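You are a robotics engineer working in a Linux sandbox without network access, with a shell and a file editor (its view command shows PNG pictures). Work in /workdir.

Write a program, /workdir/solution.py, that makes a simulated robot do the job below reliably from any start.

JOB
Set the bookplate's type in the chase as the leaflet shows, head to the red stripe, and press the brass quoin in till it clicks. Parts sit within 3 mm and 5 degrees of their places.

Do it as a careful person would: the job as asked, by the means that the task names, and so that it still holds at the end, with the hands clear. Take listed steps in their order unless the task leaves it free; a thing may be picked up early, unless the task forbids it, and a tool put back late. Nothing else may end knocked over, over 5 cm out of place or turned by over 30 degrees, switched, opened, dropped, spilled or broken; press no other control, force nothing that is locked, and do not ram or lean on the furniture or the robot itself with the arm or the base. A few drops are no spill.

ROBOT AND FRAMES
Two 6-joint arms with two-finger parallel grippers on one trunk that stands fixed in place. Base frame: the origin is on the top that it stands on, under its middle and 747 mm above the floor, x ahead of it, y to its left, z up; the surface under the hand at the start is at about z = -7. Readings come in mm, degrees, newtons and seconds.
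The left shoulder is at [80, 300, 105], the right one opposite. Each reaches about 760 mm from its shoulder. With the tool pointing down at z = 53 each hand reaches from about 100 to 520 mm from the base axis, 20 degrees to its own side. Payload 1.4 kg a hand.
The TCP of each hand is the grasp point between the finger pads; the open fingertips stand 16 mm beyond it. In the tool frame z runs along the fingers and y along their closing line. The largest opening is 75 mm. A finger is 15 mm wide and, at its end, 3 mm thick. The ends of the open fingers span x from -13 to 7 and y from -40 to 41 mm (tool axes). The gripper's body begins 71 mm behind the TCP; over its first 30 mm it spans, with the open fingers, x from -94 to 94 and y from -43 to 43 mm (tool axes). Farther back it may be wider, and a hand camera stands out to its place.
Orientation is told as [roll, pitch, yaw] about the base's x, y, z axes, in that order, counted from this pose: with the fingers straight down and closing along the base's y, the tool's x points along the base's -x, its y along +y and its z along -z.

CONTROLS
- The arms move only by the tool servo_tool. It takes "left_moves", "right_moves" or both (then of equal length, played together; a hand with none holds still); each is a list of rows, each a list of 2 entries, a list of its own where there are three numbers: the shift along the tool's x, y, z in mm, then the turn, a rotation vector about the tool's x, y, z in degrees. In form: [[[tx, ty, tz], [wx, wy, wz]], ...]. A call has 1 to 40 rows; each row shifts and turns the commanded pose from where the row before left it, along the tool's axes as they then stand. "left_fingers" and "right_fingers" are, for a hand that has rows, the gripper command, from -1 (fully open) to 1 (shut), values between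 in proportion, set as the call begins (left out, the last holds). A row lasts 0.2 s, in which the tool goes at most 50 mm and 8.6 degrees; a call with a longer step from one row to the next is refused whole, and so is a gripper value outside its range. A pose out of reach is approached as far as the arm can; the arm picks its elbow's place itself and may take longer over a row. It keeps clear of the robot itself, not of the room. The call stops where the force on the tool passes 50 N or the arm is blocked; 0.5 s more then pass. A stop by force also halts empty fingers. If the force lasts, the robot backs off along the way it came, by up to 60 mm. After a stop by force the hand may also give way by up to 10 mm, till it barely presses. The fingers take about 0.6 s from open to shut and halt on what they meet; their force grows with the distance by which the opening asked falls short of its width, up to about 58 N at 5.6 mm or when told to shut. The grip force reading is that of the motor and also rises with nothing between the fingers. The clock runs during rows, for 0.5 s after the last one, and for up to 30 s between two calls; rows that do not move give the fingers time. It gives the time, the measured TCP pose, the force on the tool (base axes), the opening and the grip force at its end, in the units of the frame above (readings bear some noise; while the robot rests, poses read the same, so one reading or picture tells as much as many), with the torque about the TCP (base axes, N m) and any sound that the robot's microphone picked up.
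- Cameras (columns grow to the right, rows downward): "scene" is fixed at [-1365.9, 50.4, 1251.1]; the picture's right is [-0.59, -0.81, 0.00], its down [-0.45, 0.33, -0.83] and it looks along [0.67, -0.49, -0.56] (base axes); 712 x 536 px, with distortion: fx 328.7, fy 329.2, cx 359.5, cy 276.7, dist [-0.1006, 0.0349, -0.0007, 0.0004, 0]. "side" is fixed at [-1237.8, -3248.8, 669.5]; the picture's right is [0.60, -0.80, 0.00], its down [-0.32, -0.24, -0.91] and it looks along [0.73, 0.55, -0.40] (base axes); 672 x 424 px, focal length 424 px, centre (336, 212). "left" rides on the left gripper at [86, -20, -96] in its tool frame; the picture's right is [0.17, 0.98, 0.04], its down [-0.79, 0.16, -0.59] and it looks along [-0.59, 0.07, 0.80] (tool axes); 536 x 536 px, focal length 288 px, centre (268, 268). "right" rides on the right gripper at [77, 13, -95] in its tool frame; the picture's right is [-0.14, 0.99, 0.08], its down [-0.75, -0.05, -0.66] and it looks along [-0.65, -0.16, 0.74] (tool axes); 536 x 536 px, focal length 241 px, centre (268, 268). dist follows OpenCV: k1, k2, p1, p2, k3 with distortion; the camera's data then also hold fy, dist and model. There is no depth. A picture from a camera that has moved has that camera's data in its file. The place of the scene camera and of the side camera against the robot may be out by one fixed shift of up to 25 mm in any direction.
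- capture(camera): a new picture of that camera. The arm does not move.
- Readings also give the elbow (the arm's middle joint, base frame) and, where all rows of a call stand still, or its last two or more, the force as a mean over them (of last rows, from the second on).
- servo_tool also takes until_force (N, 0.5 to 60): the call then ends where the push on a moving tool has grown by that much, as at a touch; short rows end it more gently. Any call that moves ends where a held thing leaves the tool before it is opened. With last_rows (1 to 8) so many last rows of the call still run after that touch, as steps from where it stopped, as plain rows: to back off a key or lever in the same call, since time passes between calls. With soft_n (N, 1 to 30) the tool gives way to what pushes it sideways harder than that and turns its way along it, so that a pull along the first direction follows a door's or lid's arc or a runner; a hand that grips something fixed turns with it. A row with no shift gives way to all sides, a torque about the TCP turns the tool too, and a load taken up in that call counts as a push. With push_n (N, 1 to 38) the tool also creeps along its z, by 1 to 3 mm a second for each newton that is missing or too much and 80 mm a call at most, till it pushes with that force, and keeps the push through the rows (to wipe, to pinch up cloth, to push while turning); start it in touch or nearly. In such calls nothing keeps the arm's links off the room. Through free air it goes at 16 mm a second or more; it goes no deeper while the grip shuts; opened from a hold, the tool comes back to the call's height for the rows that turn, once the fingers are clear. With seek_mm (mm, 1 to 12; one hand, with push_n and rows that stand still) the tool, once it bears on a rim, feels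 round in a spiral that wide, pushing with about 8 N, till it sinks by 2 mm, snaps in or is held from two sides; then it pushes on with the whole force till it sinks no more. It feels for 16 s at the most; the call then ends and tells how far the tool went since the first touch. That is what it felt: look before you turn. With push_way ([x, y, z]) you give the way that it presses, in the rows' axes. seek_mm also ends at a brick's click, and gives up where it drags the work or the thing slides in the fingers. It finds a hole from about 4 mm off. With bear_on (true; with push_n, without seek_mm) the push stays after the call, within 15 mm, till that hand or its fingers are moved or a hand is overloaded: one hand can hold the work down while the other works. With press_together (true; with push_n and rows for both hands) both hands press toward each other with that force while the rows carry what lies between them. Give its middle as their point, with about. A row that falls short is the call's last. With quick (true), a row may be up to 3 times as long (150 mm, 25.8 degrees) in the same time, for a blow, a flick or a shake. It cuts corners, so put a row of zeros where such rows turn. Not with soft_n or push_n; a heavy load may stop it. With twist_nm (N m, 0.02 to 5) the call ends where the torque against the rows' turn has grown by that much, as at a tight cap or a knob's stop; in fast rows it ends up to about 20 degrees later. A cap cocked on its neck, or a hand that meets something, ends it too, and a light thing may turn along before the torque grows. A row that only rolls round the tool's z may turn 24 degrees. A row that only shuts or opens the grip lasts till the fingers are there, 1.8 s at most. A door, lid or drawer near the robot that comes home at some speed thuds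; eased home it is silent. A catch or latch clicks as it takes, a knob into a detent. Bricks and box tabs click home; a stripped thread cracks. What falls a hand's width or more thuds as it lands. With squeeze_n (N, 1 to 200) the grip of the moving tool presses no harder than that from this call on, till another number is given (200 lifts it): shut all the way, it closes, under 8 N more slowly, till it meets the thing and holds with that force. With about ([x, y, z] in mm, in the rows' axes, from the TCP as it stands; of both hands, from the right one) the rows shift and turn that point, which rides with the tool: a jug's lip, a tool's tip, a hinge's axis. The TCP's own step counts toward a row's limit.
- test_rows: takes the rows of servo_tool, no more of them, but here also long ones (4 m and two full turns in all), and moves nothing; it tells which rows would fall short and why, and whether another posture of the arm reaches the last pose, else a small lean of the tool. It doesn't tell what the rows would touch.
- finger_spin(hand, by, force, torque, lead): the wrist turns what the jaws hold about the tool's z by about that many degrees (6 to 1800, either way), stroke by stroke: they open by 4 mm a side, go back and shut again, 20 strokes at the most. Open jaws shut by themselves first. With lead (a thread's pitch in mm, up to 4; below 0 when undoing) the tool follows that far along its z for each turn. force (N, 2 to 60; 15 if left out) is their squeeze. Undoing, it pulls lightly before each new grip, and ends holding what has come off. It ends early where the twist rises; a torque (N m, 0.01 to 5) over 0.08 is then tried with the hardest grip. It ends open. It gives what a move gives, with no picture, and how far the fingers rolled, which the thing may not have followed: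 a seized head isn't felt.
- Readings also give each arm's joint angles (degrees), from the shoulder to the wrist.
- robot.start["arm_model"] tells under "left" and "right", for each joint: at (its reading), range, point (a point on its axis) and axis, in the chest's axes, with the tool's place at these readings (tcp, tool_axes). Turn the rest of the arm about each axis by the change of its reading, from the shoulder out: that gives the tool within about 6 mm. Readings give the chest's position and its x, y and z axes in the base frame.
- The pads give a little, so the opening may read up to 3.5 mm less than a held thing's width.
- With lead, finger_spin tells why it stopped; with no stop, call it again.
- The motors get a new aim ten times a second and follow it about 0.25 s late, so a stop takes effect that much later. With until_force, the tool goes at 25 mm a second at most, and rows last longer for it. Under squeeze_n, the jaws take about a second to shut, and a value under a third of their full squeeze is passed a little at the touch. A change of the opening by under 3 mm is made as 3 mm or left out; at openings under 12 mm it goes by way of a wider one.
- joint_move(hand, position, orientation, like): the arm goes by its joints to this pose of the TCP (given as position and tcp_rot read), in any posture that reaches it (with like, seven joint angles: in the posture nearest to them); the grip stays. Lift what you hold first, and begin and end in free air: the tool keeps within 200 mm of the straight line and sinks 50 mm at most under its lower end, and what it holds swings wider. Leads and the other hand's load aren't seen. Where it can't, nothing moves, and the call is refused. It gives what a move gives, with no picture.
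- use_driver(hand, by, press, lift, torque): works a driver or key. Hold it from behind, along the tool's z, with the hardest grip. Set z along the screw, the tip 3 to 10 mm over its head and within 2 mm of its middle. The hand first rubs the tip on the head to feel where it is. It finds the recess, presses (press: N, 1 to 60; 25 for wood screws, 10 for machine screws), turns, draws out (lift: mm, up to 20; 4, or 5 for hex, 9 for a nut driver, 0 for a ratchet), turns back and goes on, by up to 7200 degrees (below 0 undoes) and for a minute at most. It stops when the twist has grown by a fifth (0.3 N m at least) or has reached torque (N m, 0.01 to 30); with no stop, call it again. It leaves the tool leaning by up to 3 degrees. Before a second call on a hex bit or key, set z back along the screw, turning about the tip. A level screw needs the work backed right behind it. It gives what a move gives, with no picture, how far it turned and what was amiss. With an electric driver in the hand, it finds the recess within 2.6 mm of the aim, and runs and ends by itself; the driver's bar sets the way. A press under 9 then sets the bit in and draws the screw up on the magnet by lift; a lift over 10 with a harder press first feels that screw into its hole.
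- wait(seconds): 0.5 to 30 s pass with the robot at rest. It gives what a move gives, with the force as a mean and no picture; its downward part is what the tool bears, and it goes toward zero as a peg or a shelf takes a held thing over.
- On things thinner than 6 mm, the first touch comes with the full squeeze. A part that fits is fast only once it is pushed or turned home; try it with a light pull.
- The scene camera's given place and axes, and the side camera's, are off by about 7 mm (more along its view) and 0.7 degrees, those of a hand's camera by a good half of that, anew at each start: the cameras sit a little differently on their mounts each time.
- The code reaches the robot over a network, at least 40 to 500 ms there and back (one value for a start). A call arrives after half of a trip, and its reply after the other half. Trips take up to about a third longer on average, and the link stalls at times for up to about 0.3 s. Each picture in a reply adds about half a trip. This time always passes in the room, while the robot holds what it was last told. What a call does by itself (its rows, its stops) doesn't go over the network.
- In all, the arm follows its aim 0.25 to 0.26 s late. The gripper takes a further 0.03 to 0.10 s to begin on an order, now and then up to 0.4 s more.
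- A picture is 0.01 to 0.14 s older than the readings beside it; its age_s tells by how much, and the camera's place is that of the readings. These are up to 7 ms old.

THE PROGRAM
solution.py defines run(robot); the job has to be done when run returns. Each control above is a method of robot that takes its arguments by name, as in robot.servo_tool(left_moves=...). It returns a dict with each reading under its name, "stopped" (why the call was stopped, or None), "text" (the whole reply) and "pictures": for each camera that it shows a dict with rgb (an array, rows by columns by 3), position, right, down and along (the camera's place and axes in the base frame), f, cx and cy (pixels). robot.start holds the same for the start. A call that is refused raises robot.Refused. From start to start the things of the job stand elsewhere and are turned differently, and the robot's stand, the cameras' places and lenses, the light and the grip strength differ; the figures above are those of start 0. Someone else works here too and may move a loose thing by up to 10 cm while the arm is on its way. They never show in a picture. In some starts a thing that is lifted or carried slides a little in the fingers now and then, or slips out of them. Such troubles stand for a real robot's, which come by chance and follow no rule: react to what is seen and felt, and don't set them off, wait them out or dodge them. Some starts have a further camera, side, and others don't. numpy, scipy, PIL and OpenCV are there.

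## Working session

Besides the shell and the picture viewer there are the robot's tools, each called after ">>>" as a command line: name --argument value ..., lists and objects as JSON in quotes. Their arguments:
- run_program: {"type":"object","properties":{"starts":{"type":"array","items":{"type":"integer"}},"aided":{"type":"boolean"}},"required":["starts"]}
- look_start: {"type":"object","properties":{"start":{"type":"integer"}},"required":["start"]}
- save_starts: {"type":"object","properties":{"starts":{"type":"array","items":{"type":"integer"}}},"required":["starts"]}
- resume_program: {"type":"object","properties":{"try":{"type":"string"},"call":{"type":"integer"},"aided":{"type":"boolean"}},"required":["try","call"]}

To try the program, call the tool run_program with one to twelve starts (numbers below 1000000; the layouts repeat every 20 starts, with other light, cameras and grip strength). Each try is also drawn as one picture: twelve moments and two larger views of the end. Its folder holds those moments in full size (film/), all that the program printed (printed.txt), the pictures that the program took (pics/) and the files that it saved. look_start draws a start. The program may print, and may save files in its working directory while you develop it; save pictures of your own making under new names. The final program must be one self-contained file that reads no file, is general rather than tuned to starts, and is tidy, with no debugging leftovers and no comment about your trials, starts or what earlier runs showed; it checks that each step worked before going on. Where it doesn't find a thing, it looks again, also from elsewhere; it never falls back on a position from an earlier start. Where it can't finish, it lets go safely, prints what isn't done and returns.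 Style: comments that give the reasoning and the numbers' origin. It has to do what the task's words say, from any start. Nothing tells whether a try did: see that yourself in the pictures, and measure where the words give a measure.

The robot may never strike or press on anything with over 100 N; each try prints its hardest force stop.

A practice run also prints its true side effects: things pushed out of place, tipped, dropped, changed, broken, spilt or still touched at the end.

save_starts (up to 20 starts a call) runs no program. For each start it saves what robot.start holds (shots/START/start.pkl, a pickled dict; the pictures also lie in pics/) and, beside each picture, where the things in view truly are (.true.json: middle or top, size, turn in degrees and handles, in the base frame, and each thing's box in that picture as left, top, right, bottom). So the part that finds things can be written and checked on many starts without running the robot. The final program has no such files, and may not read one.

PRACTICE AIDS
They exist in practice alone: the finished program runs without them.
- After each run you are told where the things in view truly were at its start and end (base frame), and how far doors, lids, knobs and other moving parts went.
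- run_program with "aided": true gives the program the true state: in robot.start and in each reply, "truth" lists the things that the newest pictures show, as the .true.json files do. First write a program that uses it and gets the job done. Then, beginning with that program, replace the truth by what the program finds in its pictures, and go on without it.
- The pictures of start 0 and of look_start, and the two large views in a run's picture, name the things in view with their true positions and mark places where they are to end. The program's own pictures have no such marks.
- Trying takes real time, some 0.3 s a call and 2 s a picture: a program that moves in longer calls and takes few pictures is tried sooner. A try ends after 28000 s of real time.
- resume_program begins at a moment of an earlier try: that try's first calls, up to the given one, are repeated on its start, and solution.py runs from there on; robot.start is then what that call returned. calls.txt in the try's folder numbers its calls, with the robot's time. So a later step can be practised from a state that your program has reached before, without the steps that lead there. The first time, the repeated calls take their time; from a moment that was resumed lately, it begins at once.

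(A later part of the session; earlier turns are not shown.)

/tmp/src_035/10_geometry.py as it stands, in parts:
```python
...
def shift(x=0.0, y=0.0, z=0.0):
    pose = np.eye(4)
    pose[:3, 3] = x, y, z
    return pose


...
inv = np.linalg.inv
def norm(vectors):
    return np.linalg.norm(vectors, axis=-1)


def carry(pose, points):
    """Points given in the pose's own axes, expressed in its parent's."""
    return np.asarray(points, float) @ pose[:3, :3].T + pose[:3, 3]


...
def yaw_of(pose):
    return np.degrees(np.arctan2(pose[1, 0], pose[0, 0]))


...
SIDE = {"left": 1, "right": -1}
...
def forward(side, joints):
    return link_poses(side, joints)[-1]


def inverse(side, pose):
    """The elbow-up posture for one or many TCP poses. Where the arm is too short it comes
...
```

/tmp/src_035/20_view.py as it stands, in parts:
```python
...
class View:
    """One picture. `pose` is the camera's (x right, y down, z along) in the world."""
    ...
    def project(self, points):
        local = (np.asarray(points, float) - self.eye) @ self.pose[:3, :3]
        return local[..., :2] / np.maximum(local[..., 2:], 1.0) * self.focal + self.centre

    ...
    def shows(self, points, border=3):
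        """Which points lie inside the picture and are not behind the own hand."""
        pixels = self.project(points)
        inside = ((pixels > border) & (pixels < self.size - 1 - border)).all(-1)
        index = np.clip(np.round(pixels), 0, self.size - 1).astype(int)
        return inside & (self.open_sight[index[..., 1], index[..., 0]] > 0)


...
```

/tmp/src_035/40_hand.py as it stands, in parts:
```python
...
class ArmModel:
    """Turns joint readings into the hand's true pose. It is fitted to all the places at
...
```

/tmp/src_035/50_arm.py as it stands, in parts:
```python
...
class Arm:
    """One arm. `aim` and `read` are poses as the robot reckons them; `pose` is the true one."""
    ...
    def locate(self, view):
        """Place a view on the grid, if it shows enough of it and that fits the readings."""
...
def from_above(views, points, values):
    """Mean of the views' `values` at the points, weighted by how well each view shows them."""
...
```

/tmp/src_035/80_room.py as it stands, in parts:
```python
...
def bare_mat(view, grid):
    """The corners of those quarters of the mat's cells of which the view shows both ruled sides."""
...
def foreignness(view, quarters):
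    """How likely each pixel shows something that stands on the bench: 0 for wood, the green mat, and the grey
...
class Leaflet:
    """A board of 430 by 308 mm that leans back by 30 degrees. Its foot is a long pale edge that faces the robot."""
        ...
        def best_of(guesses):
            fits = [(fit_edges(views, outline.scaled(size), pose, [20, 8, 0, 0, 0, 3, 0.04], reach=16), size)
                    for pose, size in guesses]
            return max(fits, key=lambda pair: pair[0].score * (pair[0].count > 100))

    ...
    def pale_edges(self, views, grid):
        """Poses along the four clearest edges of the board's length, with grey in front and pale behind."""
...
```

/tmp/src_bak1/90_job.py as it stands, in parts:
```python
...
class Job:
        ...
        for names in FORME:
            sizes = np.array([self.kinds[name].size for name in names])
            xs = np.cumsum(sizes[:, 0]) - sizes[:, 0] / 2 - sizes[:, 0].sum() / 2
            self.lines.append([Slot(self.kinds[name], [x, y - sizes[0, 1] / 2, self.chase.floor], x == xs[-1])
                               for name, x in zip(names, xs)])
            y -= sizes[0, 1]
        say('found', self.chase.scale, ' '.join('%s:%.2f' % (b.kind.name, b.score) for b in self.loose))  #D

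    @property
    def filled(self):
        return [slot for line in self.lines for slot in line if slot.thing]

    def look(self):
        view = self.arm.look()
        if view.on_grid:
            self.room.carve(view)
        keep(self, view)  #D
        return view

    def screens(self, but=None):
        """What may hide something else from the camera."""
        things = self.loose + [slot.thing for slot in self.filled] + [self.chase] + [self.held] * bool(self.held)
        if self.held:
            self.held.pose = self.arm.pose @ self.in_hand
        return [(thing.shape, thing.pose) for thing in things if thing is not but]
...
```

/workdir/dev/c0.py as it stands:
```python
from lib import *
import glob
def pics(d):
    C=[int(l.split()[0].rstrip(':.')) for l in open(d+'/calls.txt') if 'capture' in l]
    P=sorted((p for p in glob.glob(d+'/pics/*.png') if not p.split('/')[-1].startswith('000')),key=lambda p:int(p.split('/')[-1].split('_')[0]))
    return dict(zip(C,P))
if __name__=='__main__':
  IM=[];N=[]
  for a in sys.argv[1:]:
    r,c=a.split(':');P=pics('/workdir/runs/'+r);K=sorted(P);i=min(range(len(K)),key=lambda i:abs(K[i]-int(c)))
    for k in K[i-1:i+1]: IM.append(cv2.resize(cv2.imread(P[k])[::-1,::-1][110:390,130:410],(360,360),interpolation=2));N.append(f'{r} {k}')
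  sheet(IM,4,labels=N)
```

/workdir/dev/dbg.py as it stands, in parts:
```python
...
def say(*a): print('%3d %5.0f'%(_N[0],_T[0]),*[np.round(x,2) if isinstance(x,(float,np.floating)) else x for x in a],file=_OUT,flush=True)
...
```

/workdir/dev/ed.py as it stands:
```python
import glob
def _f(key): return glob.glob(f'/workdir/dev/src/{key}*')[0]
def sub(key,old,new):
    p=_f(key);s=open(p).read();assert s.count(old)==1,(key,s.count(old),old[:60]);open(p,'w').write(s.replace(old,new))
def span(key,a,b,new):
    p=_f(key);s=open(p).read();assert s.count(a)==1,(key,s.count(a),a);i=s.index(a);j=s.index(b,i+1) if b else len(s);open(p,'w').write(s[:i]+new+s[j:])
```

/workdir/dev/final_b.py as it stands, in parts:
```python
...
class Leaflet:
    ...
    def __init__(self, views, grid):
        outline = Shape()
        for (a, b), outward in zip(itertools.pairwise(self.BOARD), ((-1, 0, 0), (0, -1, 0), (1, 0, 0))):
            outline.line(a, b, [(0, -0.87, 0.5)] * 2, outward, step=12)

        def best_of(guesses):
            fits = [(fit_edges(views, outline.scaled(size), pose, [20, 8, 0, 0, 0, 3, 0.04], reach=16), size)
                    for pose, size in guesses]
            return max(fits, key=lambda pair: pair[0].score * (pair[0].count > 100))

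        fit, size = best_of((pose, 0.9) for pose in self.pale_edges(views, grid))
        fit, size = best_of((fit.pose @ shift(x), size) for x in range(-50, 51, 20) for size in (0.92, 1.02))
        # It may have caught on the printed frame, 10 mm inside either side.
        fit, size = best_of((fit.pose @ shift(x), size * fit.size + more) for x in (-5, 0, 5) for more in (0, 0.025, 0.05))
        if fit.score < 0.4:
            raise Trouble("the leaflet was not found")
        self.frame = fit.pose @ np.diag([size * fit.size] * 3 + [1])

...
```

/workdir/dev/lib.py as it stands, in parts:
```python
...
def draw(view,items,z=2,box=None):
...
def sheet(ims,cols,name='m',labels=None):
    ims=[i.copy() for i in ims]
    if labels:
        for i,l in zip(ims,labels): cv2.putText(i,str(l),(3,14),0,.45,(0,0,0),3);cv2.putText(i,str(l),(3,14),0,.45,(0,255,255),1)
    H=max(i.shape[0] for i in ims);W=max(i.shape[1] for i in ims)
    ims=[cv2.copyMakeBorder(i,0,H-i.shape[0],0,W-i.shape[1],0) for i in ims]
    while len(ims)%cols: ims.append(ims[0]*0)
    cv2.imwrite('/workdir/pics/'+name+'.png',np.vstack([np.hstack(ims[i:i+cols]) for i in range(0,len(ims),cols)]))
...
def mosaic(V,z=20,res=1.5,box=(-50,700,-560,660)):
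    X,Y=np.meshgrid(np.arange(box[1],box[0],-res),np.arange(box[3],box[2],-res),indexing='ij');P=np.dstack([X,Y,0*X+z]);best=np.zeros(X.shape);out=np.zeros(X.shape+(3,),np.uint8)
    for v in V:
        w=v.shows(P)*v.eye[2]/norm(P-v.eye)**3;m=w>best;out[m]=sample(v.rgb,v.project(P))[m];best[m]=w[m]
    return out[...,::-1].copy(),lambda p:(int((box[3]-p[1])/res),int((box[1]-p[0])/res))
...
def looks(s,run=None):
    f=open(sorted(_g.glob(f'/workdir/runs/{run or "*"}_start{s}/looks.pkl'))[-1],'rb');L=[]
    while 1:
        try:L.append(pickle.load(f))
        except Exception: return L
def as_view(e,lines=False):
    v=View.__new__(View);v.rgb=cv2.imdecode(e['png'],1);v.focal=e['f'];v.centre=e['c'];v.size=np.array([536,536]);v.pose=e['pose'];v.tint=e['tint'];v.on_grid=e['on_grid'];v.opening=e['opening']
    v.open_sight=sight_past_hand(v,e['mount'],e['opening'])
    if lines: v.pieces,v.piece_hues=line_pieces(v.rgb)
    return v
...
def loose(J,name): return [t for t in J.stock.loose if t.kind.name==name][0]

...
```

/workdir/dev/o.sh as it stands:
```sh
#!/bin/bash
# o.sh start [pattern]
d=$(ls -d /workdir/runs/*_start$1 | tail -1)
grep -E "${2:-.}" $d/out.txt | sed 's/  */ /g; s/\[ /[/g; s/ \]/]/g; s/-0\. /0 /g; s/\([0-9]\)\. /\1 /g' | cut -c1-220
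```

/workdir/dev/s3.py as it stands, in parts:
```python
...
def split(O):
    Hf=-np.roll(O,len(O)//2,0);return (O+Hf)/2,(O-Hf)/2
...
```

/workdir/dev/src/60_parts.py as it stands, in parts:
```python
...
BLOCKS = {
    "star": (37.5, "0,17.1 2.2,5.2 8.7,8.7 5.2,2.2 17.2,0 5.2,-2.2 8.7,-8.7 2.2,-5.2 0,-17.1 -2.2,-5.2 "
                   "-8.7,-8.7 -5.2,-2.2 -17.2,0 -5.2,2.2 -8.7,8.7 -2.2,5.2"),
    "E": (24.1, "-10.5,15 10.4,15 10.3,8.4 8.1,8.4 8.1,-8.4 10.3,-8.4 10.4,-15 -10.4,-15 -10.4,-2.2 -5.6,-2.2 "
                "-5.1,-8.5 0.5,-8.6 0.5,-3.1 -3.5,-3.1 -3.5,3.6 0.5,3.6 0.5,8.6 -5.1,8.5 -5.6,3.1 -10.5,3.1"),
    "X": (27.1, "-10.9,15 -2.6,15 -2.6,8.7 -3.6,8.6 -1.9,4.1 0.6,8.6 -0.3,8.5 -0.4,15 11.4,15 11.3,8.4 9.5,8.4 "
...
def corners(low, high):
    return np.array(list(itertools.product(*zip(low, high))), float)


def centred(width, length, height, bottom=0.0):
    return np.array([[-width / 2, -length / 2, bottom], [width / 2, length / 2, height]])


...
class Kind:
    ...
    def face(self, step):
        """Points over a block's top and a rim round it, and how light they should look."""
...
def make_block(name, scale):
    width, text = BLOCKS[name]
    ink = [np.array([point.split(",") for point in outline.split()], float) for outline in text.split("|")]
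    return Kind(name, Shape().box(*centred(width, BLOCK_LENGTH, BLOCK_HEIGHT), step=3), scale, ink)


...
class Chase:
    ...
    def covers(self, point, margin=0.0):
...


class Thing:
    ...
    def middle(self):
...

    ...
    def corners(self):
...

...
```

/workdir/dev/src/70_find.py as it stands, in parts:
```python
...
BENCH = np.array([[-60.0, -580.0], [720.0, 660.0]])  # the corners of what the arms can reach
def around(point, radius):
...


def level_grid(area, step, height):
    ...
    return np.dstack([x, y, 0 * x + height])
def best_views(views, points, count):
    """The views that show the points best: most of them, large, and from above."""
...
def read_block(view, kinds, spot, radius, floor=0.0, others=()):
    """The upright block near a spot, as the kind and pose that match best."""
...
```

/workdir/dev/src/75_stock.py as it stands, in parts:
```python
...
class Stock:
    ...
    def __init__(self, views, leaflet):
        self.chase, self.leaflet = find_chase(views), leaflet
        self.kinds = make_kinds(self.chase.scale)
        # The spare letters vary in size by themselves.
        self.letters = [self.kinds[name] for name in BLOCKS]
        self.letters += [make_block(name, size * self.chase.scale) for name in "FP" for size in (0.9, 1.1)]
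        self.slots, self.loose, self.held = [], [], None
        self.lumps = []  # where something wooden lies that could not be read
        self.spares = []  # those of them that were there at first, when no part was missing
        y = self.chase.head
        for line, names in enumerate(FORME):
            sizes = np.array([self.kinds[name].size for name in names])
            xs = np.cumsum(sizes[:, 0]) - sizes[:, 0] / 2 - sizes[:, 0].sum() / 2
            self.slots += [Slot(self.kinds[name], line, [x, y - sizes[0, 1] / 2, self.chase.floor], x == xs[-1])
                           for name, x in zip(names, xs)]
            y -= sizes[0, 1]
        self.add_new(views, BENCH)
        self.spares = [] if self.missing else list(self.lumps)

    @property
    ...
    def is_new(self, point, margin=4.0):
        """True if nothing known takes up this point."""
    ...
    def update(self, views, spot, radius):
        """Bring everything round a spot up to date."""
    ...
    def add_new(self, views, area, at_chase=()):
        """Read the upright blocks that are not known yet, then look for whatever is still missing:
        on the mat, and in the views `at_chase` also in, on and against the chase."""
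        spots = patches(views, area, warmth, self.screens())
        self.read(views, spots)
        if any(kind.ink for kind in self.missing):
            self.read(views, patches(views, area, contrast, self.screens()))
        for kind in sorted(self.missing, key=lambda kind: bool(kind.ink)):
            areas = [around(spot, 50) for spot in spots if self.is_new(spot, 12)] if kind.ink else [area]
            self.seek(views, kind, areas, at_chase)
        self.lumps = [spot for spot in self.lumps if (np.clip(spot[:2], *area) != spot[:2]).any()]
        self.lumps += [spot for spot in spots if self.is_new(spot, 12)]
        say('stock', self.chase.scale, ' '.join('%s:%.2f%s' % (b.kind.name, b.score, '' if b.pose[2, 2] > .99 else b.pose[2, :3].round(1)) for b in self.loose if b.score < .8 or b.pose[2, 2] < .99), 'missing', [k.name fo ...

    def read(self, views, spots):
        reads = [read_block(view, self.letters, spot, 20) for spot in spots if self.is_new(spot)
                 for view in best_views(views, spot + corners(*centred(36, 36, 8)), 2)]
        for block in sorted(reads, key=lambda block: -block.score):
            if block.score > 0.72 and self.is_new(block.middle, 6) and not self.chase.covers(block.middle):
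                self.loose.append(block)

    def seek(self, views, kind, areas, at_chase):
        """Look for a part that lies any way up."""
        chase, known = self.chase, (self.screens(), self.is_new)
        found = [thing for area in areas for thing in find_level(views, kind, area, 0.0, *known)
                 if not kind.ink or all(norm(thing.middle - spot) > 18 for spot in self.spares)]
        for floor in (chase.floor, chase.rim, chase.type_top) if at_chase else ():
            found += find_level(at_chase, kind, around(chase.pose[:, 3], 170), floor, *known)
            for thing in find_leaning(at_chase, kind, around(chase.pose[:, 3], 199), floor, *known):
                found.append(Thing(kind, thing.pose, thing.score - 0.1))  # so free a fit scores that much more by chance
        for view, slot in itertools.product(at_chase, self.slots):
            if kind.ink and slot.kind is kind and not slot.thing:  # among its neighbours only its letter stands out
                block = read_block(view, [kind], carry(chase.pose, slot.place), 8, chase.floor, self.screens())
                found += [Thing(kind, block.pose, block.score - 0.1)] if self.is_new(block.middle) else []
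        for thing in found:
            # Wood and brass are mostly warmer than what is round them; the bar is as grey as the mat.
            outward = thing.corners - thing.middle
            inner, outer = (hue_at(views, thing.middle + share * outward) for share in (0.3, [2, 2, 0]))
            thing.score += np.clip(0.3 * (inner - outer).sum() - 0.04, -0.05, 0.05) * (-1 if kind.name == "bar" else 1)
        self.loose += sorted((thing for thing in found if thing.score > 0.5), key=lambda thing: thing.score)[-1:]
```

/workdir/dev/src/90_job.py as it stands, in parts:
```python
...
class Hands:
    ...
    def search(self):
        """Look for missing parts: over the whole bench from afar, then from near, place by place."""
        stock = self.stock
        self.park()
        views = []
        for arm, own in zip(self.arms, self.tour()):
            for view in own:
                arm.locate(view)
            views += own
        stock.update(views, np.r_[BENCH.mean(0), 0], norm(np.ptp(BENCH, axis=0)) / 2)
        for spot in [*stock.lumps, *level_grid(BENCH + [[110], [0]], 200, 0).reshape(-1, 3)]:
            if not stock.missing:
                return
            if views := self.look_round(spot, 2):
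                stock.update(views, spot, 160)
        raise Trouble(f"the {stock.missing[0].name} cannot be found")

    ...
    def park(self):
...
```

```bash
cd /workdir/dev && bash o.sh 5000 "leaflet [0-9]"; for d in ../runs/03[56]*; do s=${d##*start}; echo -n "$s:$(grep -h 'leaflet [0-9]' $d/out.txt | awk '{printf "%s ",$4}') "; done; echo; python3 - <<'E'
from lib import *
L=looks(5000)
for n in(170,419,640):
    e=[x for x in L if x['n']<=n][-1];print(n,[(k,*p[:2,3].round()) for k,p in e['items']].__repr__().replace('np.float64',''))
V=[as_view(e) for e in L if e['n']==170 and e['on_grid']];sc=L[0]['scale']
K=[make_block(n,sc) for n in BLOCKS]+[make_block(n,z*sc) for n in 'FP' for z in(.9,1.1)]
spot=np.array([121,164,15.]);IM=[]
for v in best_views(V,spot+corners(*centred(36,36,8)),4):
    print([(k.name,round(read_block(v,[k],spot,20).score,2)) for k in K if k.name in 'BPREF'],read_block(v,K,spot,20).kind.name);IM.append(draw(v,[],4,(v.project(spot),40)))
sheet(IM,4)
E
```

```text
 34 60 leaflet 0.35 0.95 [673.54 414.74] -75.58
 68 122 leaflet 0.29 0.82 [667.03 451.07] -74.42
102 186 leaflet 0.3 0.97 [667.16 423.66] -79.08
136 249 leaflet 0.31 0.99 [685.39 429.12] -79.76
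170 312 leaflet 0.8 0.9 [500.45 50.46] -76.71
4002:0.78  4003:0.86  4008:0.86  4009:0.85  4010:0.87  4011:0.86  4012:0.86  4013:0.85  4014:0.85  4018:0.86  4019:0.84  4021:0.82  5000:0.35 0.29 0.3 0.31 0.8  5001:0.8  5003:0.89  5004:0.88  5005:0.9  5006:0.89  5007:0.9  5011:0.89  5015:0.87  5016:0.91  5017:0.87  5022:0.87  
170 [('chase', (341.0), (-97.0)), ('X', (259.0), (43.0)), ('P', (333.0), (162.0)), ('R', (300.0), (286.0)), ('L', (188.0), (343.0)), ('star', (155.0), (-6.0)), ('I', (403.0), (267.0)), ('star', (238.0), (-312.0)), ('I', (515.0), (-330.0)), ('S', (144.0), (-80.0)), ('E', (203.0), (122.0)), ('S', (124.0), (162.0)), ('reglet', (387.0), (-217.0)), ('bar', (528.0), (-208.0)), ('quoin', (444.0), (-41.0)), ('B', (336.0), (226.0))]
419 [('chase', (342.0), (-97.0)), ('P', (333.0), (162.0)), ('L', (188.0), (343.0)), ('I', (515.0), (-330.0)), ('S', (124.0), (162.0)), ('bar', (528.0), (-208.0)), ('quoin', (444.0), (-41.0)), ('star', (366.0), (-47.0)), ('X', (374.0), (-77.0)), ('E', (380.0), (-100.0)), ('star', (388.0), (-128.0)), ('reglet', (357.0), (-93.0)), ('S', (319.0), (-52.0)), ('I', (320.0), (-69.0)), ('R', (328.0), (-88.0))]
640 [('chase', (342.0), (-97.0)), ('P', (333.0), (162.0)), ('L', (188.0), (343.0)), ('I', (515.0), (-330.0)), ('S', (124.0), (162.0)), ('bar', (528.0), (-208.0)), ('quoin', (444.0), (-41.0)), ('B', (335.0), (226.0)), ('star', (366.0), (-47.0)), ('X', (374.0), (-77.0)), ('E', (380.0), (-100.0)), ('star', (388.0), (-127.0)), ('reglet', (357.0), (-92.0)), ('S', (319.0), (-52.0)), ('I', (320.0), (-68.0)), ('R', (328.0), (-87.0))]
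[('E', 0.65), ('B', 0.4), ('R', 0.0), ('F', 0.69), ('P', 0.31), ('F', 0.74), ('F', 0.52), ('P', 0.44), ('P', 0.26)] S
[('E', 0.07), ('B', 0.24), ('R', 0.41), ('F', 0.18), ('P', 0.19), ('F', 0.17), ('F', 0.27), ('P', 0.25), ('P', 0.33)] P
```

View /workdir/pics/m.png

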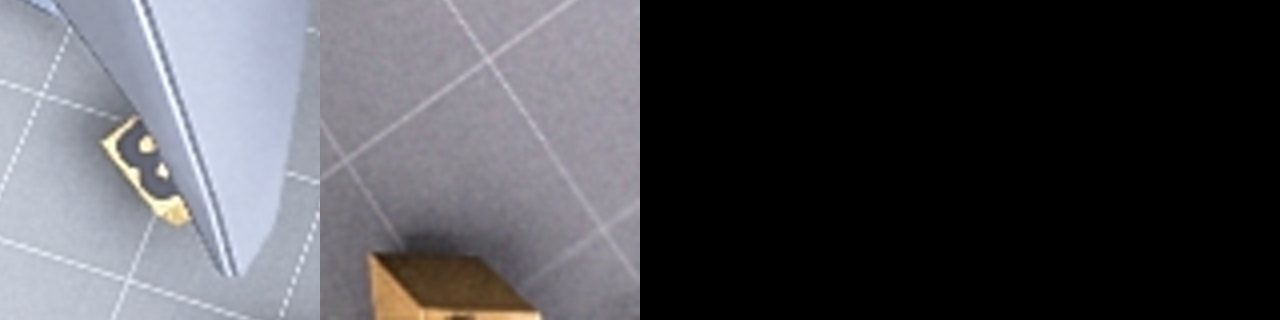

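```bash
cd /workdir/dev && cat > l0.py <<'E'
from c0 import *
def surveys(s,run,count):
    d=f'/workdir/runs/{run}_start{s}';P=pics(d);L=looks(s,run);A={};out=[]
    def load(p):
        pic=json.load(open(p[:-3]+'json'));pic['rgb']=cv2.imread(p)[...,::-1];return View(pic)
    for side in SIDE:
        e=[x for x in L[:18] if x['side']==side][-1];a=Arm.__new__(Arm);a.side=side;a.model=ArmModel(side);a.model.values=e['values'];a.mount=e['mount'];a.grid=e['grid'];a.tint=e['tint']
        a.told=inv(forward(side,e['joints']))@load(f'{d}/pics/000_{side}.png').told_pose;a.first=as_view(e,True);A[side]=a
    for i in range(count):
        V=[a.first for a in A.values()]
        for n,p in P.items():
            if 34*i<n<=34*i+34:
                a=A[p.split('_')[-1][:-4]];v=load(p);v.joints=inverse(a.side,v.told_pose@inv(a.told));v.opening=75;a.locate(v);V.append(v)
        out.append([v for v in V if v.on_grid])
    return out,L[0]['grid']
if __name__=='__main__':
    S,grid=surveys(5000,'036',5);IM=[]
    for V in S:
        print(len(V),[(*p[:2,3].astype(int).tolist(),round(yaw_of(p))) for p in Leaflet.pale_edges(Leaflet,V,grid)])
        points = level_grid(BENCH + [[250, 0], [100, 0]], 5.0, 4.7)
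        pale = np.float32(from_above(V, points, lambda view: foreignness(view, bare_mat(view, grid)) ** 2))
        IM+=[cv2.resize(np.uint8(np.dstack([pale[::-1,::-1]*255]*3)),None,fx=2.5,fy=2.5),mosaic(V,5,2,(190,820,-580,660))[0]]
    sheet(IM[:4]+IM[-2:],2)
E
python3 l0.py
```

```text
18 [(680, 410, -81), (400, -475, -150), (470, 205, -81), (555, -270, -60)]
18 [(475, 170, -78), (675, 435, -81), (415, -470, -150), (755, 530, -30)]
18 [(400, -475, -150), (670, 440, -81), (470, 210, -81), (760, 520, -30)]
18 [(390, -480, -150), (680, 410, -81), (470, 210, -81), (790, 495, -120)]
18 [(400, -475, -150), (475, 170, -78), (500, 55, -75), (675, 440, -81)]
```

View /workdir/pics/m.png

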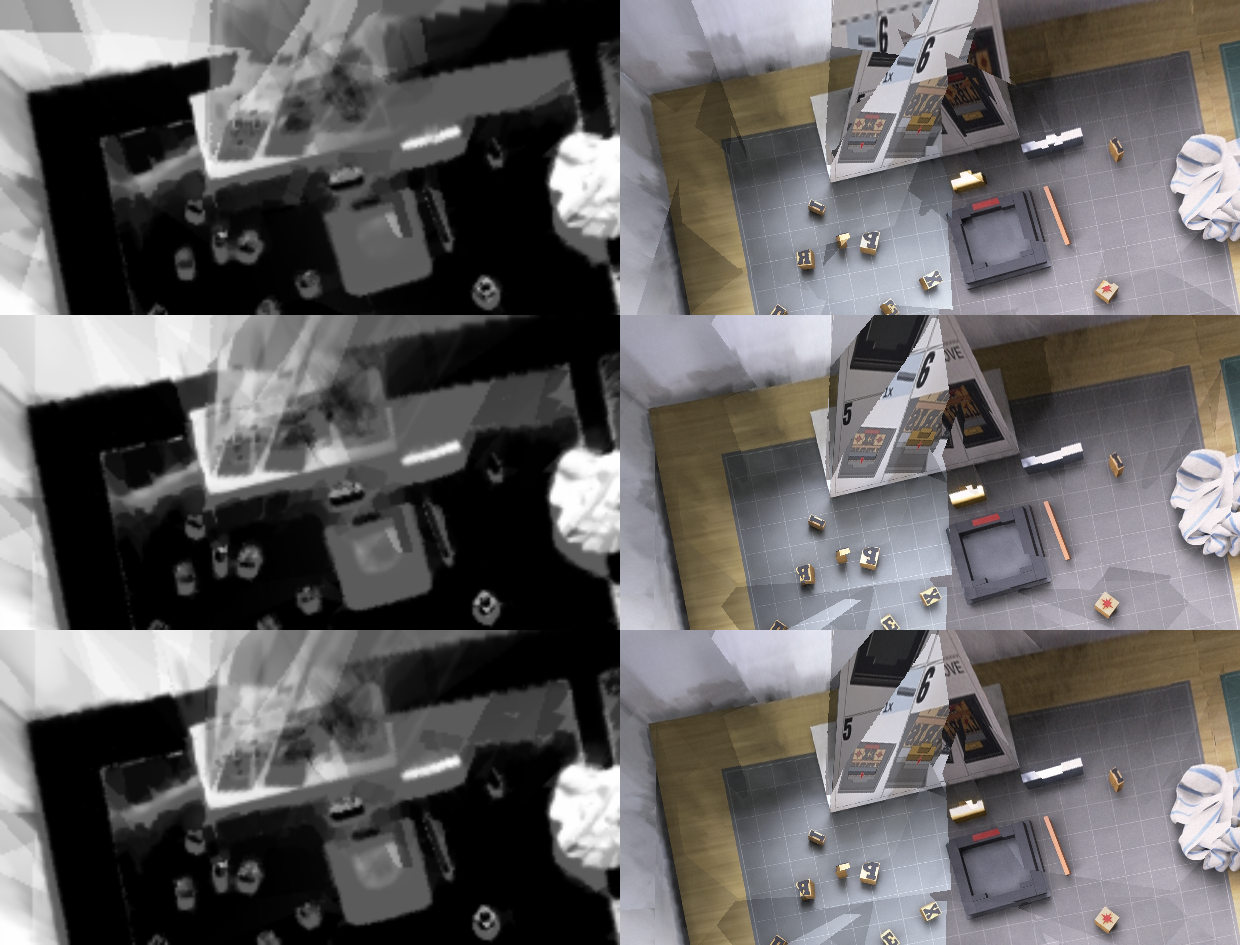

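```bash
cd /workdir/dev && python3 - <<'E'
from ed import *
sub('80','''        fit, size = best_of((pose, 0.9) for pose in self.pale_edges(views, grid))
''','''        # Where shade falls on one half, only the line of its foot is sure, not the middle.
        feet = [best_of([(pose, 0.9)])[0].pose for pose in self.pale_edges(views, grid)]
        fit, size = best_of((foot @ shift(x), 0.94) for foot in feet for x in range(-180, 181, 30))
''')
sub('75','''        self.spares = []  # those of them that were there at first, when no part was missing
''','''        self.spares = None  # those of them that were left when all blocks had first been found
''')
sub('75','''        self.spares = [] if self.missing else list(self.lumps)
''','')
sub('75','''    @property
    def missing(self):
        """The kinds of which fewer are known than the forme needs."""
        known = collections.Counter(thing.kind for thing in self.lying + [self.held] if thing)
        return list(collections.Counter(slot.kind for slot in self.slots) - known)
''','''    @property
    def missing(self):
        return [kind for kind in self.kinds.values() if self.surplus(kind) < 0]

    def surplus(self, kind):
        """How many more of a kind are known than the forme needs."""
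        known = sum(thing.kind is kind for thing in self.lying + [self.held] if thing)
        return known - sum(slot.kind is kind for slot in self.slots)
''')
sub('75','''            areas = [around(spot, 50) for spot in spots if self.is_new(spot, 12)] if kind.ink else [area]
            self.seek(views, kind, areas, at_chase)
''','''            if not kind.ink:
                self.seek(views, kind, [area], at_chase)
            elif self.spares is not None:  # till then, a spare letter on its side could pass for the block
                self.seek(views, kind, [around(spot, 50) for spot in spots if self.is_new(spot, 12)], at_chase)
''')
sub('75','''        say('stock',''','''        if self.spares is None and not any(kind.ink for kind in self.missing):
            self.spares = list(self.lumps)
        say('stock',''')
span('75','    def read(self','    def seek','''    def read(self, views, spots):
        """Note the upright blocks at these spots. A letter that is half behind a finger could be any."""
        reads = [(read_block(view, self.letters, spot, 20), view) for spot in spots if self.is_new(spot)
                 for view in best_views(views, spot + corners(*centred(36, 36, 8)), 2)]
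        for block, view in sorted(reads, key=lambda pair: -pair[0].score):
            clear = block.score > 0.72 and view.shows(carry(block.pose, block.kind.face(1.5)[0])).mean() > 0.8
            if clear and self.is_new(block.middle, 6) and not self.chase.covers(block.middle):
                self.loose.append(block)

''')
sub('90','''        stock = self.stock
        self.park()
        views = []
''','''        stock, views = self.stock, []
        self.park()
''')
sub('90','''        stock.update(views, np.r_[BENCH.mean(0), 0], norm(np.ptp(BENCH, axis=0)) / 2)
        for spot in [*stock.lumps, *level''','''        stock.update(views, np.r_[BENCH.mean(0), 0], norm(np.ptp(BENCH, axis=0)) / 2)
        for spot in [*stock.lumps, *level''')
E
grep -n "def search" -A20 src/90_job.py; bash o.sh 5015 "Trouble|plan|stock" | cut -c1-170; bash o.sh 5006 | grep -B6 -A12 "held thing left" | cut -c1-200 | head -60
```

```text
95:    def search(self):
96-        """Look for missing parts: over the whole bench from afar, then from near, place by place."""
97-        stock, views = self.stock, []
98-        self.park()
99-        for arm, own in zip(self.arms, self.tour()):
100-            for view in own:
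101-                arm.locate(view)
102-            views += own
103-        stock.update(views, np.r_[BENCH.mean(0), 0], norm(np.ptp(BENCH, axis=0)) / 2)
104-        for spot in [*stock.lumps, *level_grid(BENCH + [[110], [0]], 200, 0).reshape(-1, 3)]:
105-            if not stock.missing:
106-                return
107-            if views := self.look_round(spot, 2):
108-                stock.update(views, spot, 160)
109-        raise Trouble(f"the {stock.missing[0].name} cannot be found")
110-
111-    # ---------------------------------------------------------------- moving
112-
113-    def planner(self, but=None):
114-        self.room.settle(self.stock)
115-        return Planner(self.arms, self.room, self.stock, self.shunned, but)
 34 74 stock 1.06 quoin:0.65[0 1 -0.] missing [] lumps 1
 34 74 plan star right 1.33 take 0.16 goal 0 0 16.0
 57 145 plan X left 5.19 take 1.72 [330 230.] 0 0 16.0
 58 152 Trouble NoWay('no free way was found for the left arm') ['advance', 'bring_on', 'go', 'travel', 'route']
 59 154 stock 1.06 quoin:0.65[0 1 -0.] missing [] lumps 1
 59 154 plan X left 6.56 take 2.52 [330 230.] 0 0 16.0
 64 166 plan X left 4.45 take 2.28 [150 90.] 0 0 16.0
 75 194 Trouble NoWay('no free way was found for the left arm') ['advance', 'bring_on', 'put_down', 'go', 'travel', 'route']
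 76 196 Trouble NoWay('no free way was found for the left arm') ['recover', 'back_off', 'put_aside', 'put_down', 'go', 'travel', 'route']
 77 198 Trouble NoWay('no free way was found for the left arm') ['recover', 'back_off', 'put_aside', 'put_down', 'go', 'travel', 'route']
 78 199 Trouble NoWay('no free way was found for the left arm') ['recover', 'back_off', 'put_aside', 'put_down', 'go', 'travel', 'route']
 92 234 stock 1.06 quoin:0.65[0 1 -0.] missing [] lumps 1
 92 234 plan X left 5.31 take 1.28 [330 230.] 0 0 16.0
 93 242 Trouble NoWay('no free way was found for the left arm') ['advance', 'bring_on', 'go', 'travel', 'route']
 94 244 stock 1.06 quoin:0.65[0 1 -0.] missing [] lumps 1
 94 244 plan X left 6.81 take 2.78 [330 230.] 0 0 16.0
 98 258 plan X left 7.27 take 3.13 [330 230.] 0 0 16.0
106 272 Trouble NoWay('no free way was found for the left arm') ['advance', 'bring_on', 'put_down', 'go', 'travel', 'route']
121 305 stock 1.06 quoin:0.65[0 1 -0.] missing [] lumps 1
121 305 plan X right 3.13 take 0.43 [290 -220.] 0 0 16.0
140 351 plan X right 1.31 take 0.14 goal 0 0 16.0
162 392 plan E left 0.85 take 0.21 goal 0 0 16.0
185 437 plan star left 0.96 take 0.25 goal 0 0 16.0
208 478 plan reglet right 3.09 take 2.25 goal 0 0 16.0
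212 488 plan reglet right 1.07 take 0.23 goal 0 0 16.0
252 563 plan S left 1.58 take 0.18 [170 80.] 0 0 16.0
269 604 plan S left 0.29 take 0.06 goal 0 0 16.0
292 642 plan I right 4.75 take 4.35 goal 0 0 16.0
297 660 plan I right 4.69 take 4.28 goal 0 0 16.0
299 669 plan I right 4.92 take 4.52 goal 0 0 16.0
303 680 plan I right 4.92 take 4.52 goal 0 0 16.0
328 730 plan R left 0.34 take 0.07 goal 0 0 16.0
350 774 plan B right 1.47 take 0.75 goal 0 0 16.0
372 822 plan I right 2.04 take 1.74 goal 0 0 16.0
394 864 plan L left 4.35 take 2.3 [180 110.] 0 0 16.0
397 875 plan L left 4.65 take 2.6 [180 110.] 0 0 16.0
413 913 plan L right 0.59 take 0.21 goal 0 0 16.0
436 956 plan bar right 0.5 take 0.31 goal 0 0 16.0
479 1034 plan quoin right 4.56 take 1.05 [130 -110.] 0 0 16.0
493 1070 plan quoin right 0.27 take 0.09 goal 0 0 16.0
495 1076 plan quoin right 0.27 take 0.09 goal 0 0 16.0
311 520 at [-0.5 -8 -0.2 0.5 -0.6 0.2] lag [-1.8 0.2 -2.5]
314 524 cling R 0.15 0.59
316 526 forme S -1.0 -7.7 0 (0.8) I -1.2 -7.8 0 (0.7) R -0.9 -7.8 0 (0.8)
316 526 plan B left 0.81 take 0.16 goal 0 0 16.0
319 534 see B True [0.3 0 0 0 0 0.3] 0.77
325 541 took B 0.68 [0 0.9 0 -0.4 -0.5 -0.4] -0.8
327 545 short 292.67 36.01 [-58.78 47.77 48.53 77.15 15.24 60.6] [-29.16 -5.15 103.82 70 0.11 -3.93] ['stopped in row 4 (left hand): the held thing left the tool; the commanded pose is now the measure
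327 545 Trouble Trouble('the left arm stopped in row 4 (left hand): the held thing left the tool; the commanded pose is now the measured one') ['advance', 'set_in', 'go', 'travel', 'travel', 'follow']
334 558 gone []
334 558 forme star -0.9 -0.2 -0 (0.0) X -0.9 -0.2 0 (0.0) E -0.8 -0.2 0 (0.0) star -0.8 -0.0 0 (0.0) reglet -0.7 -0.2 -0 (0.0) S -1.0 -7.7 0 (0.0) I -1.2 -7.8 0 (0.0) R -0.9 -7.8 0 (0.0)
334 558 stock 0.92 quoin:0.77[0 1 -0.] B:0.80[-1 0 0.] missing [] lumps 3
334 558 plan B right 4.25 take 0.61 [130 90.] 0 0 16.0
337 580 see B True [0 0.2 -0.6 0.3 0 -0.] 0.75
345 589 took B 0.65 [0.8 0.5 0.3 0.2 -0.6 -0.] -0.8
346 591 put 1.36 (np.int64(3), np.int64(0))
350 600 short 12.29 1.8 [58.53 31.76 103.24 46.42 39.37 -88.99] [58.3 30.9 102.52 47.48 40.99 -88.64] []
350 600 Trouble Trouble('the right arm fell short of its aim') ['advance', 'bring_on', 'put_down', 'move', 'follow']
351 602 put 0.07 (np.int64(3), np.int64(40))
358 612 cling B 0.5 0.79
365 630 gone []
```

```bash
cd /workdir/dev && cat src/85_plan.py
```

```text
# ======================================================================================
# Choosing grips and ways
# ======================================================================================

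HOVER = 50.0  # a carried part's underside is this high: over the filled chase, which is 37 at most
SPARE = 16.0  # the fingers come down this much wider than the part
WRIST_MOTOR = corners((55, -30, -105), (100, 30, -40))  # it stands out ahead of the wrist; in the axes of its link
PAD = np.array([0.0, 0.0, TIP])  # midway between the fingers' ends


# One hand takes a part and brings it to a stop on the mat, or to the chase (stop: None). `hold` is the tool's
# pose in the part's axes, `price` that of getting there. With an opening of 0 the shut fingers shove the part.
Step = collections.namedtuple("Step", "thing arm hold width opening stop price")


def cheapest(prices, what, spot=None):
    """The index of the lowest price."""
    if prices.min() == np.inf:
        raise NoWay(f"no way was found to {what}", spot)
    return np.unravel_index(prices.argmin(), prices.shape)


def lean_price(kind, poses):
    """For each degree by which a part leans when it is let go. Up to 15 it settles by itself, unless it is tall."""
    return np.where(abs(poses[:, 2, :3]) @ kind.size < 50, 0.04, 100)


def about_pad(lean):
    return shift(*PAD) @ lean @ shift(*-PAD)


def far_edge(z):
    """Tool x of the fingers' sloping edge, as found by touch. Their other edge is straight, at 7.5."""
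    return -6.5 - 0.63 * (TIP - z)


def hand_points(opening):
    """Points on the hand's skin: those of the fingers, and those of body, camera and wrist."""
    slices = ((16, 2.8), (10, 3.8), (3, 5), (-5, 6.4), (-15, 8.7), (-32, 16))
    finger = [(x, y, z) for z, back in slices for x in np.linspace(far_edge(z), 7.5, 4) for y in (0, back)]
    hip = [*itertools.product((-58, -25, 8), [25], [-54]), (-63, 0, -34), (-63, 20, -34)]  # a finger's broad root
    bulk = [*on_finger(hip, 1, opening), *on_finger(hip, -1, opening), (-80, 0, -62),
            *itertools.product((-94, -60, -25, 9), (-46, 0, 46), (-70, -100)),
            *itertools.product((50, 78, 106), (-40, 0, 40), (-84, -125)),
            *itertools.product((-76, -12), (-28, 28), (-140, -190))]
    return np.r_[on_finger(finger, 1, opening), on_finger(finger, -1, opening)], np.array(bulk, float)


def own_gap(arm, frames, points):
    """For each posture: how far the hand is from where the robot halts it for meeting its own upper arm,
    foot or column. The margins are fitted to the answers of test_rows, and good to about 10 mm."""
    foot = foot_of(arm.side) * [1, 1, 0]
    shoulder, elbow = (frame[:, None, :3, 3] - foot for frame in frames[:2])
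    hand = carry_each(frames[-1], np.r_[points[points[:, 0] < 40], [arm.mount[:3, 3]]]) - foot  # the camera last
    along = np.clip(((hand - shoulder) * (elbow - shoulder)).sum(2, keepdims=True) / UPPER_ARM**2, 0, 1)
    return np.min([norm(hand - shoulder - along * (elbow - shoulder)).min(1) - 47,
                   norm(hand - np.clip(hand, *centred(28, 182, 35))).min(1) - 26,
                   norm(hand - np.clip(hand, 0, [0, 0, 105]))[:, -1] - 78], axis=0)


class Grip:
    """A way to hold a part: the tool's pose in the part's axes, and the width between the fingers."""

    def __init__(self, point, beyond, axis, flip, tilt, width, for_setting=False):
        across = [turn(2, 90), turn(2, 0), turn(0, 90)][axis]
        self.pose = shift(*point) @ across @ TOOL_DOWN @ turn(2, flip) @ turn(1, tilt) @ shift(*[0, 0, beyond] - PAD)
        self.width, self.for_setting = width, for_setting


@functools.cache
def grips_for(kind):
    """In the chase a part is held by its head and foot faces, high up, where the fingers need
    least room beside it. Only to be shifted or turned on the mat, it is held round its middle."""
    low, high = kind.handle
    depth = {"reglet": 9.0, "bar": 7.5, "L": 8.0, "quoin": high[2] - low[2] - 2}.get(kind.name, 11.0)
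    outline = [(x, 0, z) for z in np.arange(-10, TIP + 1) for x in (far_edge(z), 0, 7.5)]
    grips = []
    for flip, tilt in itertools.product((0, 180), range(-16, 17, 8) if kind.name == "quoin" else range(-24, 25, 8)):
        corner = 0 if kind.ink else 7.5 * abs(np.sin(np.radians(tilt)))
        grip = Grip([0, 0, high[2] - depth + corner], 0, 1, flip, tilt, high[1] - low[1], for_setting=True)
        if kind.ink:  # lines are set from left to right, so the fingers must not stand out to the left
            points = carry(grip.pose, outline)
            grip.pose = shift(max(0, low[0] + 1 - points[points[:, 2] < high[2] + 1, 0].min())) @ grip.pose
        grips.append(grip)
    for axis, flip, tilt in itertools.product(range(3), (0, 180), np.arange(-180, 180, 7.5)):
        low, high = kind.bounds if axis == 2 else kind.handle
        by_tab = kind.name == "quoin" and axis < 2
        beyond = 2 if by_tab else 4 * abs(np.cos(np.radians(2 * tilt)))  # aslant, a finger's corner reaches deeper
        grip, off_body = Grip((low + high) / 2, beyond, axis, flip, tilt, high[axis] - low[axis]), 0
        if by_tab:  # the fingers keep 2 mm from the quoin's body, and about half of the tab between them
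            points = carry(grip.pose, outline)
            off_body = max(0, low[2] + 2 - points[(abs(points[:, :2]) < kind.size[:2] / 2 + 1).all(1), 2].min())
            grip.pose = shift(z=off_body) @ grip.pose
        if grip.width < 60 and off_body < 10:
            grips.append(grip)
    return grips


def pushing_turns(rolls):
    """Tool poses, about the ends of the shut fingers, for a push along y. With a roll over 10 degrees
    the ends touch first, since a finger's back slopes by that much."""
    return np.array([turn(0, roll) @ TOOL_DOWN @ turn(2, flip) @ turn(1, tilt) @ shift(*-PAD)
                     for roll in rolls for flip in (0, 180) for tilt in (0, -10, 10, -20, 20)])


class Planner:
    """Prices hand poses among the things as they now lie. A price of 1 is about one more grip."""

    STEP = 2.0

    def __init__(self, arms, room, stock, shunned, but=None):
        self.arms, self.room, self.shunned = arms, room, shunned
        solids = [(thing.corners, 3) for thing in stock.lying if thing is not but]
        solids += [(carry(stock.chase.pose, corners(*box)), 3) for box in stock.chase.shape.boxes]
        solids += [([[*spot[:2], 37]], 20) for spot in stock.lumps]
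        # The foot of the robot's own mast, and each arm's plate and column, as the pictures show them.
        solids += [([[0, 0, 30]], 62)]
        for arm in arms:
            foot = (foot_of(arm.side) + arm.model.values[:3]) * [1, 1, 0]
            solids += [(foot + corners(*FOOT_PLATE), 3), ([foot + [0, 0, 150]], 60)]
        self.heights, leaflet = {}, room.leaflet.height_at(level_grid(ROOM, self.STEP, 0), margin=6)
        for arm, other in zip(arms, arms[::-1]):
            parked = carry(other.model.pose(other.mirrored(PARKED)), hand_points(FULL_OPENING)[1])
            self.heights[arm] = self.height_map(leaflet, solids + [(np.r_[parked, [foot_of(other.side)]], 50)])

    def height_map(self, ground, solids):
        table = np.zeros(ground.shape, np.float32)
        for points, margin in sorted(solids, key=lambda solid: np.max(solid[0], axis=0)[2]):
            points = np.array(points, float)
            hull = cv2.convexHull(np.int32((points[:, 1::-1] - ROOM[0, ::-1]) / self.STEP * 16))
            cv2.fillConvexPoly(table, hull, points[:, 2].max(), shift=4)
            cv2.polylines(table, [hull], True, points[:, 2].max(), round(2 * margin / self.STEP) - 1, shift=4)
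        return np.maximum(table, ground)

    def skin(self, arm, poses, joints, fingers, bulk):
        """For each pose: the fingers' least gap to what is known, that of the rest of the hand and
        the forearm, and the price of the doubt that they are in."""
        frames, hand = link_poses(arm.side, joints), np.r_[fingers, bulk]
        elbow, pitch = (frame[:, None, :3, 3] for frame in frames[1:3])
        forearm = pitch + (elbow - pitch) * np.linspace(-0.12, 0.5, 6)[:, None] - [0, 0, 35]
        points = np.concatenate([carry_each(poses, hand), forearm, carry_each(frames[2], WRIST_MOTOR)], 1)
        gaps = points[..., 2] - self.heights[arm][cells_of(points, self.heights[arm], self.STEP)]
        doubt = self.room.doubt[cells_of(points, self.room.doubt, Room.STEP)]
        own = np.minimum(own_gap(arm, frames, hand), norm(points[..., :2]).min(1) - 50)  # the mast stands on the origin
        return (gaps[:, :len(fingers)].min(1), np.minimum(gaps[:, len(fingers):].min(1), own + 20),
                5 * doubt.max(1) + 10 * doubt.mean(1) + np.interp(own, [-4, 12], [3, 0]))

    def price(self, arm, poses, opening, in_chase=False):
        """The price of working at each of these poses, coming from above; infinite where it cannot be done."""
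        shape, poses = poses.shape[:-2], poses.reshape(-1, 4, 4)
        prices = np.full(len(poses), np.inf)
        index = np.nonzero(poses[:, 2, 2] < -0.55)[0]
        joints = arm.model.posture(poses[index])
        room = np.minimum(joint_room(joints), joint_room(inverse(arm.side, shift(z=HOVER) @ forward(arm.side, joints))))
        index, joints, room = index[room > 4], joints[room > 4], room[room > 4]
        finger_gap, bulk_gap, doubt = self.skin(arm, poses[index], joints, *hand_points(opening))
        lean = np.degrees(np.arccos(np.minimum(-poses[index, 2, 2], 1)))
        price = doubt + (lean / (30 if in_chase else 50)) ** 2 + (5 / room) ** 2 + np.exp(-np.maximum(bulk_gap, 0) / 8)
        for pose in self.shunned:  # within about 25 mm and 25 degrees of what went wrong before
            price += 1.5 * np.exp(-(((poses[index] - pose) / [0.6, 0.6, 0.6, 25]) ** 2).sum((1, 2)))
        prices[index] = np.where((in_chase | (finger_gap > 2)) & (bulk_gap > 4), price, np.inf)
        return prices.reshape(shape)

    def grip_prices(self, poses, grips, lean=np.eye(4), spare=SPARE, in_chase=False):
        """Prices by pose of the part, arm and grip. The tool is turned by `lean` about the fingers' ends."""
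        widths = np.array([grip.width for grip in grips])
        tools = np.array(poses)[:, None] @ np.array([grip.pose @ about_pad(lean) for grip in grips])
        prices = np.zeros((len(poses), len(self.arms), len(grips)))
        for (i, arm), width in itertools.product(enumerate(self.arms), set(widths)):
            prices[:, i, widths == width] = self.price(arm, tools[:, widths == width], width + spare, in_chase)
        return prices

    def stops(self, kind, rests):
        """Poses for a part on the open mat, at places well apart that have room for it and the fingers."""
        heights = np.maximum(*self.heights.values())
        free = self.room.open_mat & (heights[cells_of(self.room.spots, heights, self.STEP)] == 0)
        space = ndimage.distance_transform_edt(free) * Room.STEP
        left, spots = space.copy(), []
        while left.max() > 35 and len(spots) < 18:
            spots.append(self.room.spots[np.unravel_index(left.argmax(), left.shape)])
            left[norm(self.room.spots - spots[-1]) < 80] = 0
        poses = [flat(*spot, yaw) @ rest for rest in rests for spot in spots for yaw in range(0, 360, 30)]
        poses = [pose for pose in poses if space[cells_of(carry(pose, kind.body.pieces[:, 0]), space, Room.STEP)].min() > 18]
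        if not poses:
            raise NoWay(f"the mat has no room for the {kind.name}")
        return np.array(poses)

    def shoves(self, thing):
        """Steps that shove a part about 60 mm along one of its own axes, over open mat."""
        level = min(thing.pose[:3, :2].T, key=lambda axis: abs(axis[2]))
        for yaw in np.degrees(np.arctan2(level[1], level[0])) + np.arange(0, 360, 90):
            frame = flat(*thing.middle[:2], 0, yaw)
            way, points = 70 * frame[:3, 1], carry(inv(frame), thing.corners)
            swept = thing.corners + np.linspace(0.2, 1, 12)[:, None, None] * way
            tools = []
            for tool in pushing_turns((13, -15, -30, -42)):
                fingers = carry(tool, hand_points(0)[0])
                lift = 3 - fingers[:, 2].min()
                ahead = fingers[fingers[:, 2] + lift < points[:, 2].max() + 4, 1].max()
                tools.append(frame @ shift(0, points[:, 1].min() - ahead - 7, lift) @ tool)
            for arm, heights in self.heights.items():
                if not heights[cells_of(swept, heights, self.STEP)].any():
                    prices = np.maximum(*(self.price(arm, shift(*move) @ tools, 0) for move in (0 * way, way)))
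                    hold = inv(thing.pose) @ tools[prices.argmin()]
                    yield Step(thing, arm, hold, 0, 0, shift(*way) @ thing.pose, prices.min())

    def ways_on(self, thing, last_prices):
        """Stops on the mat at which a part could be put down, turned or stood up, and taken anew; and by
        stop, arm and grip, the price from putting it down there to the end."""
        grips, rests = grips_for(thing.kind), thing.kind.stands()[:1 if thing.pose[2, 2] > 0.9 else None]
        stops = self.stops(thing.kind, rests)
        takes = puts = self.grip_prices(stops, grips)
        for lean in (-15, 15) if len(rests) > 1 else ():
            extra = abs(lean) * lean_price(thing.kind, stops)[:, None, None]
            puts = np.minimum(puts, self.grip_prices(stops, grips, turn(1, lean)) + extra)
        onward = last_prices
        for _ in range(3):
            prices = puts + 1 + (takes + onward).min((1, 2), keepdims=True)
            onward = np.minimum(last_prices, prices.min(0))
        return stops, prices

    def next_step(self, thing, goals, by_mat):
        """The first step of the cheapest way to get a part, in one grip, through its goal poses:
        directly or by way of the mat."""
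        kind, grips = thing.kind, grips_for(thing.kind)
        for_setting = np.array([grip.for_setting for grip in grips])
        # At a pinch a part is taken higher up, with the tool rolled a little, or with the fingers barely open
        # (priced as tighter still, which uses up the margin round things); but only to be put down again.
        most = 0 if kind.name == "quoin" else np.ptp(thing.corners[:, 2]) / 2 - 1.5
        ways = [(pose, min(lift, most), *way) for pose in [thing.pose, thing.pose @ turn(2, 180)][:1 + kind.either_way]
                for lift, *way in ((0, 0, SPARE, 0), (4, 0, SPARE, 0.5), (4, -12, SPARE, 1.5), (4, 12, SPARE, 1.5),
                                   (0, 0, 2, 2), (7, 0, 2, 3), (6, -24, SPARE, 4), (6, 24, SPARE, 4))]
        takes = np.array([self.grip_prices([raised(pose, lift)], grips, turn(0, roll), spare)[0]
                          + np.where(for_setting & (extra > 0), np.inf, extra) for pose, lift, roll, spare, extra in ways])
        if takes.min() > 4:  # too far, or hemmed in
            shoves = [(step.price + self.grip_prices([step.stop], grips).min() + 3, step) for step in self.shoves(thing)]
            price, step = min(shoves, key=lambda pair: pair[0], default=(np.inf, None))
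            say('shove', kind.name, price, takes.min())  #D
            if price < takes.min():
                return step
        stops = [None]
        ends = np.where(for_setting, self.grip_prices(goals, grips, in_chase=True).max(0, keepdims=True), np.inf)
        if by_mat or (takes.min(0) + ends).min() > 1.2:
            poses, prices = self.ways_on(thing, ends[0])
            stops, ends = [None, *poses], np.r_[ends + (np.inf if by_mat else 0), prices]
        totals = takes.min(0) + ends
        s, a, g = cheapest(totals, f"take the {kind.name}", thing.middle)
        thing.pose, lift, roll, spare, _ = ways[takes[:, a, g].argmin()]
        say('plan', kind.name, self.arms[a].side, totals.min(), 'take', takes[:, a, g].min(), stops[s][:2, 3] if s else 'goal', lift, roll, spare)  #D
        hold = inv(thing.pose) @ raised(thing.pose, lift) @ grips[g].pose @ about_pad(turn(0, roll))
        width = grips[g].width
        return Step(thing, self.arms[a], hold, width, width + max(spare, 7), stops[s], takes[:, a, g].min())

    def route(self, arm, goal, opening, load):
        """Postures from here to a goal posture, over or round what is in the way. `load` is points on the held
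        part, in the tool's axes. The moving arm sags and cuts corners, so it arches up where it can."""
        fingers, bulk = hand_points(opening)
        fingers = np.r_[fingers, load]

        def leg(a, b, arch):
            joints = np.linspace(a, b, 2 + int(max(abs(b - a) / [4, 5, 5, 8, 8, 12])))
            poses, true = forward(arm.side, joints), arm.model.pose(joints)
            lowest = (true[:, 2, :3] @ fingers.T).min(1) + true[:, 2, 3]
            even = np.linspace(lowest[0], lowest[-1], len(poses))
            ramp = 0.7 * norm(poses[:, None, :2, 3] - poses[[0, -1], :2, 3]).min(1)
            poses[:, 2, 3] += np.maximum(np.clip(arch, even, even + ramp) - lowest, 0)
            return inverse(arm.side, poses)[1:]

        def price(joints):
            finger_gap, bulk_gap, doubt = self.skin(arm, arm.model.pose(joints), joints, fingers, bulk)
            gap = np.minimum(finger_gap, bulk_gap)
            faults = (gap < 0) | (joint_room(joints) < -1.5)
            return (0.04 + doubt + 3 * np.exp(-np.maximum(gap, 0) / 10) + 1e3 * faults).sum()

        start = inverse(arm.side, arm.aim)
        ends = np.array([start, (start + goal) / 2, goal])
        ways = [[start, goal]] + [[start, np.r_[ends[1, 0], end[1:]], goal] for end in (start, goal)]
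        for reach, height in ((220, 100), (330, 100), (260, 170)):
            level = inverse(arm.side, shift(*foot_of(arm.side)[:2] + [reach, 0], height) @ turn(1, -10) @ TOOL_DOWN)[1:5]
            stops = [np.r_[swing, level, spin] for swing in (*ends[:, 0], ends[1, 0] / 2) for spin in ends[:, 5]]
            ways += [[start, stop, goal] for stop in stops] + [[start, stops[0], stops[8], goal]]
        best = min((np.concatenate([leg(a, b, arch) for a, b in itertools.pairwise(way)])
                    for way in ways for arch in (0, HOVER + 30)), key=price)
        if price(best) > 12: say('route', price(best), np.max(self.skin(arm, arm.model.pose(best), best, fingers, bulk)[2]))  #D
        self.last = best, self.skin(arm, arm.model.pose(best), best, fingers, bulk)  #D
        if price(best) > 1e3:
            raise NoWay(f"no free way was found for the {arm.side} arm")
        return best
```

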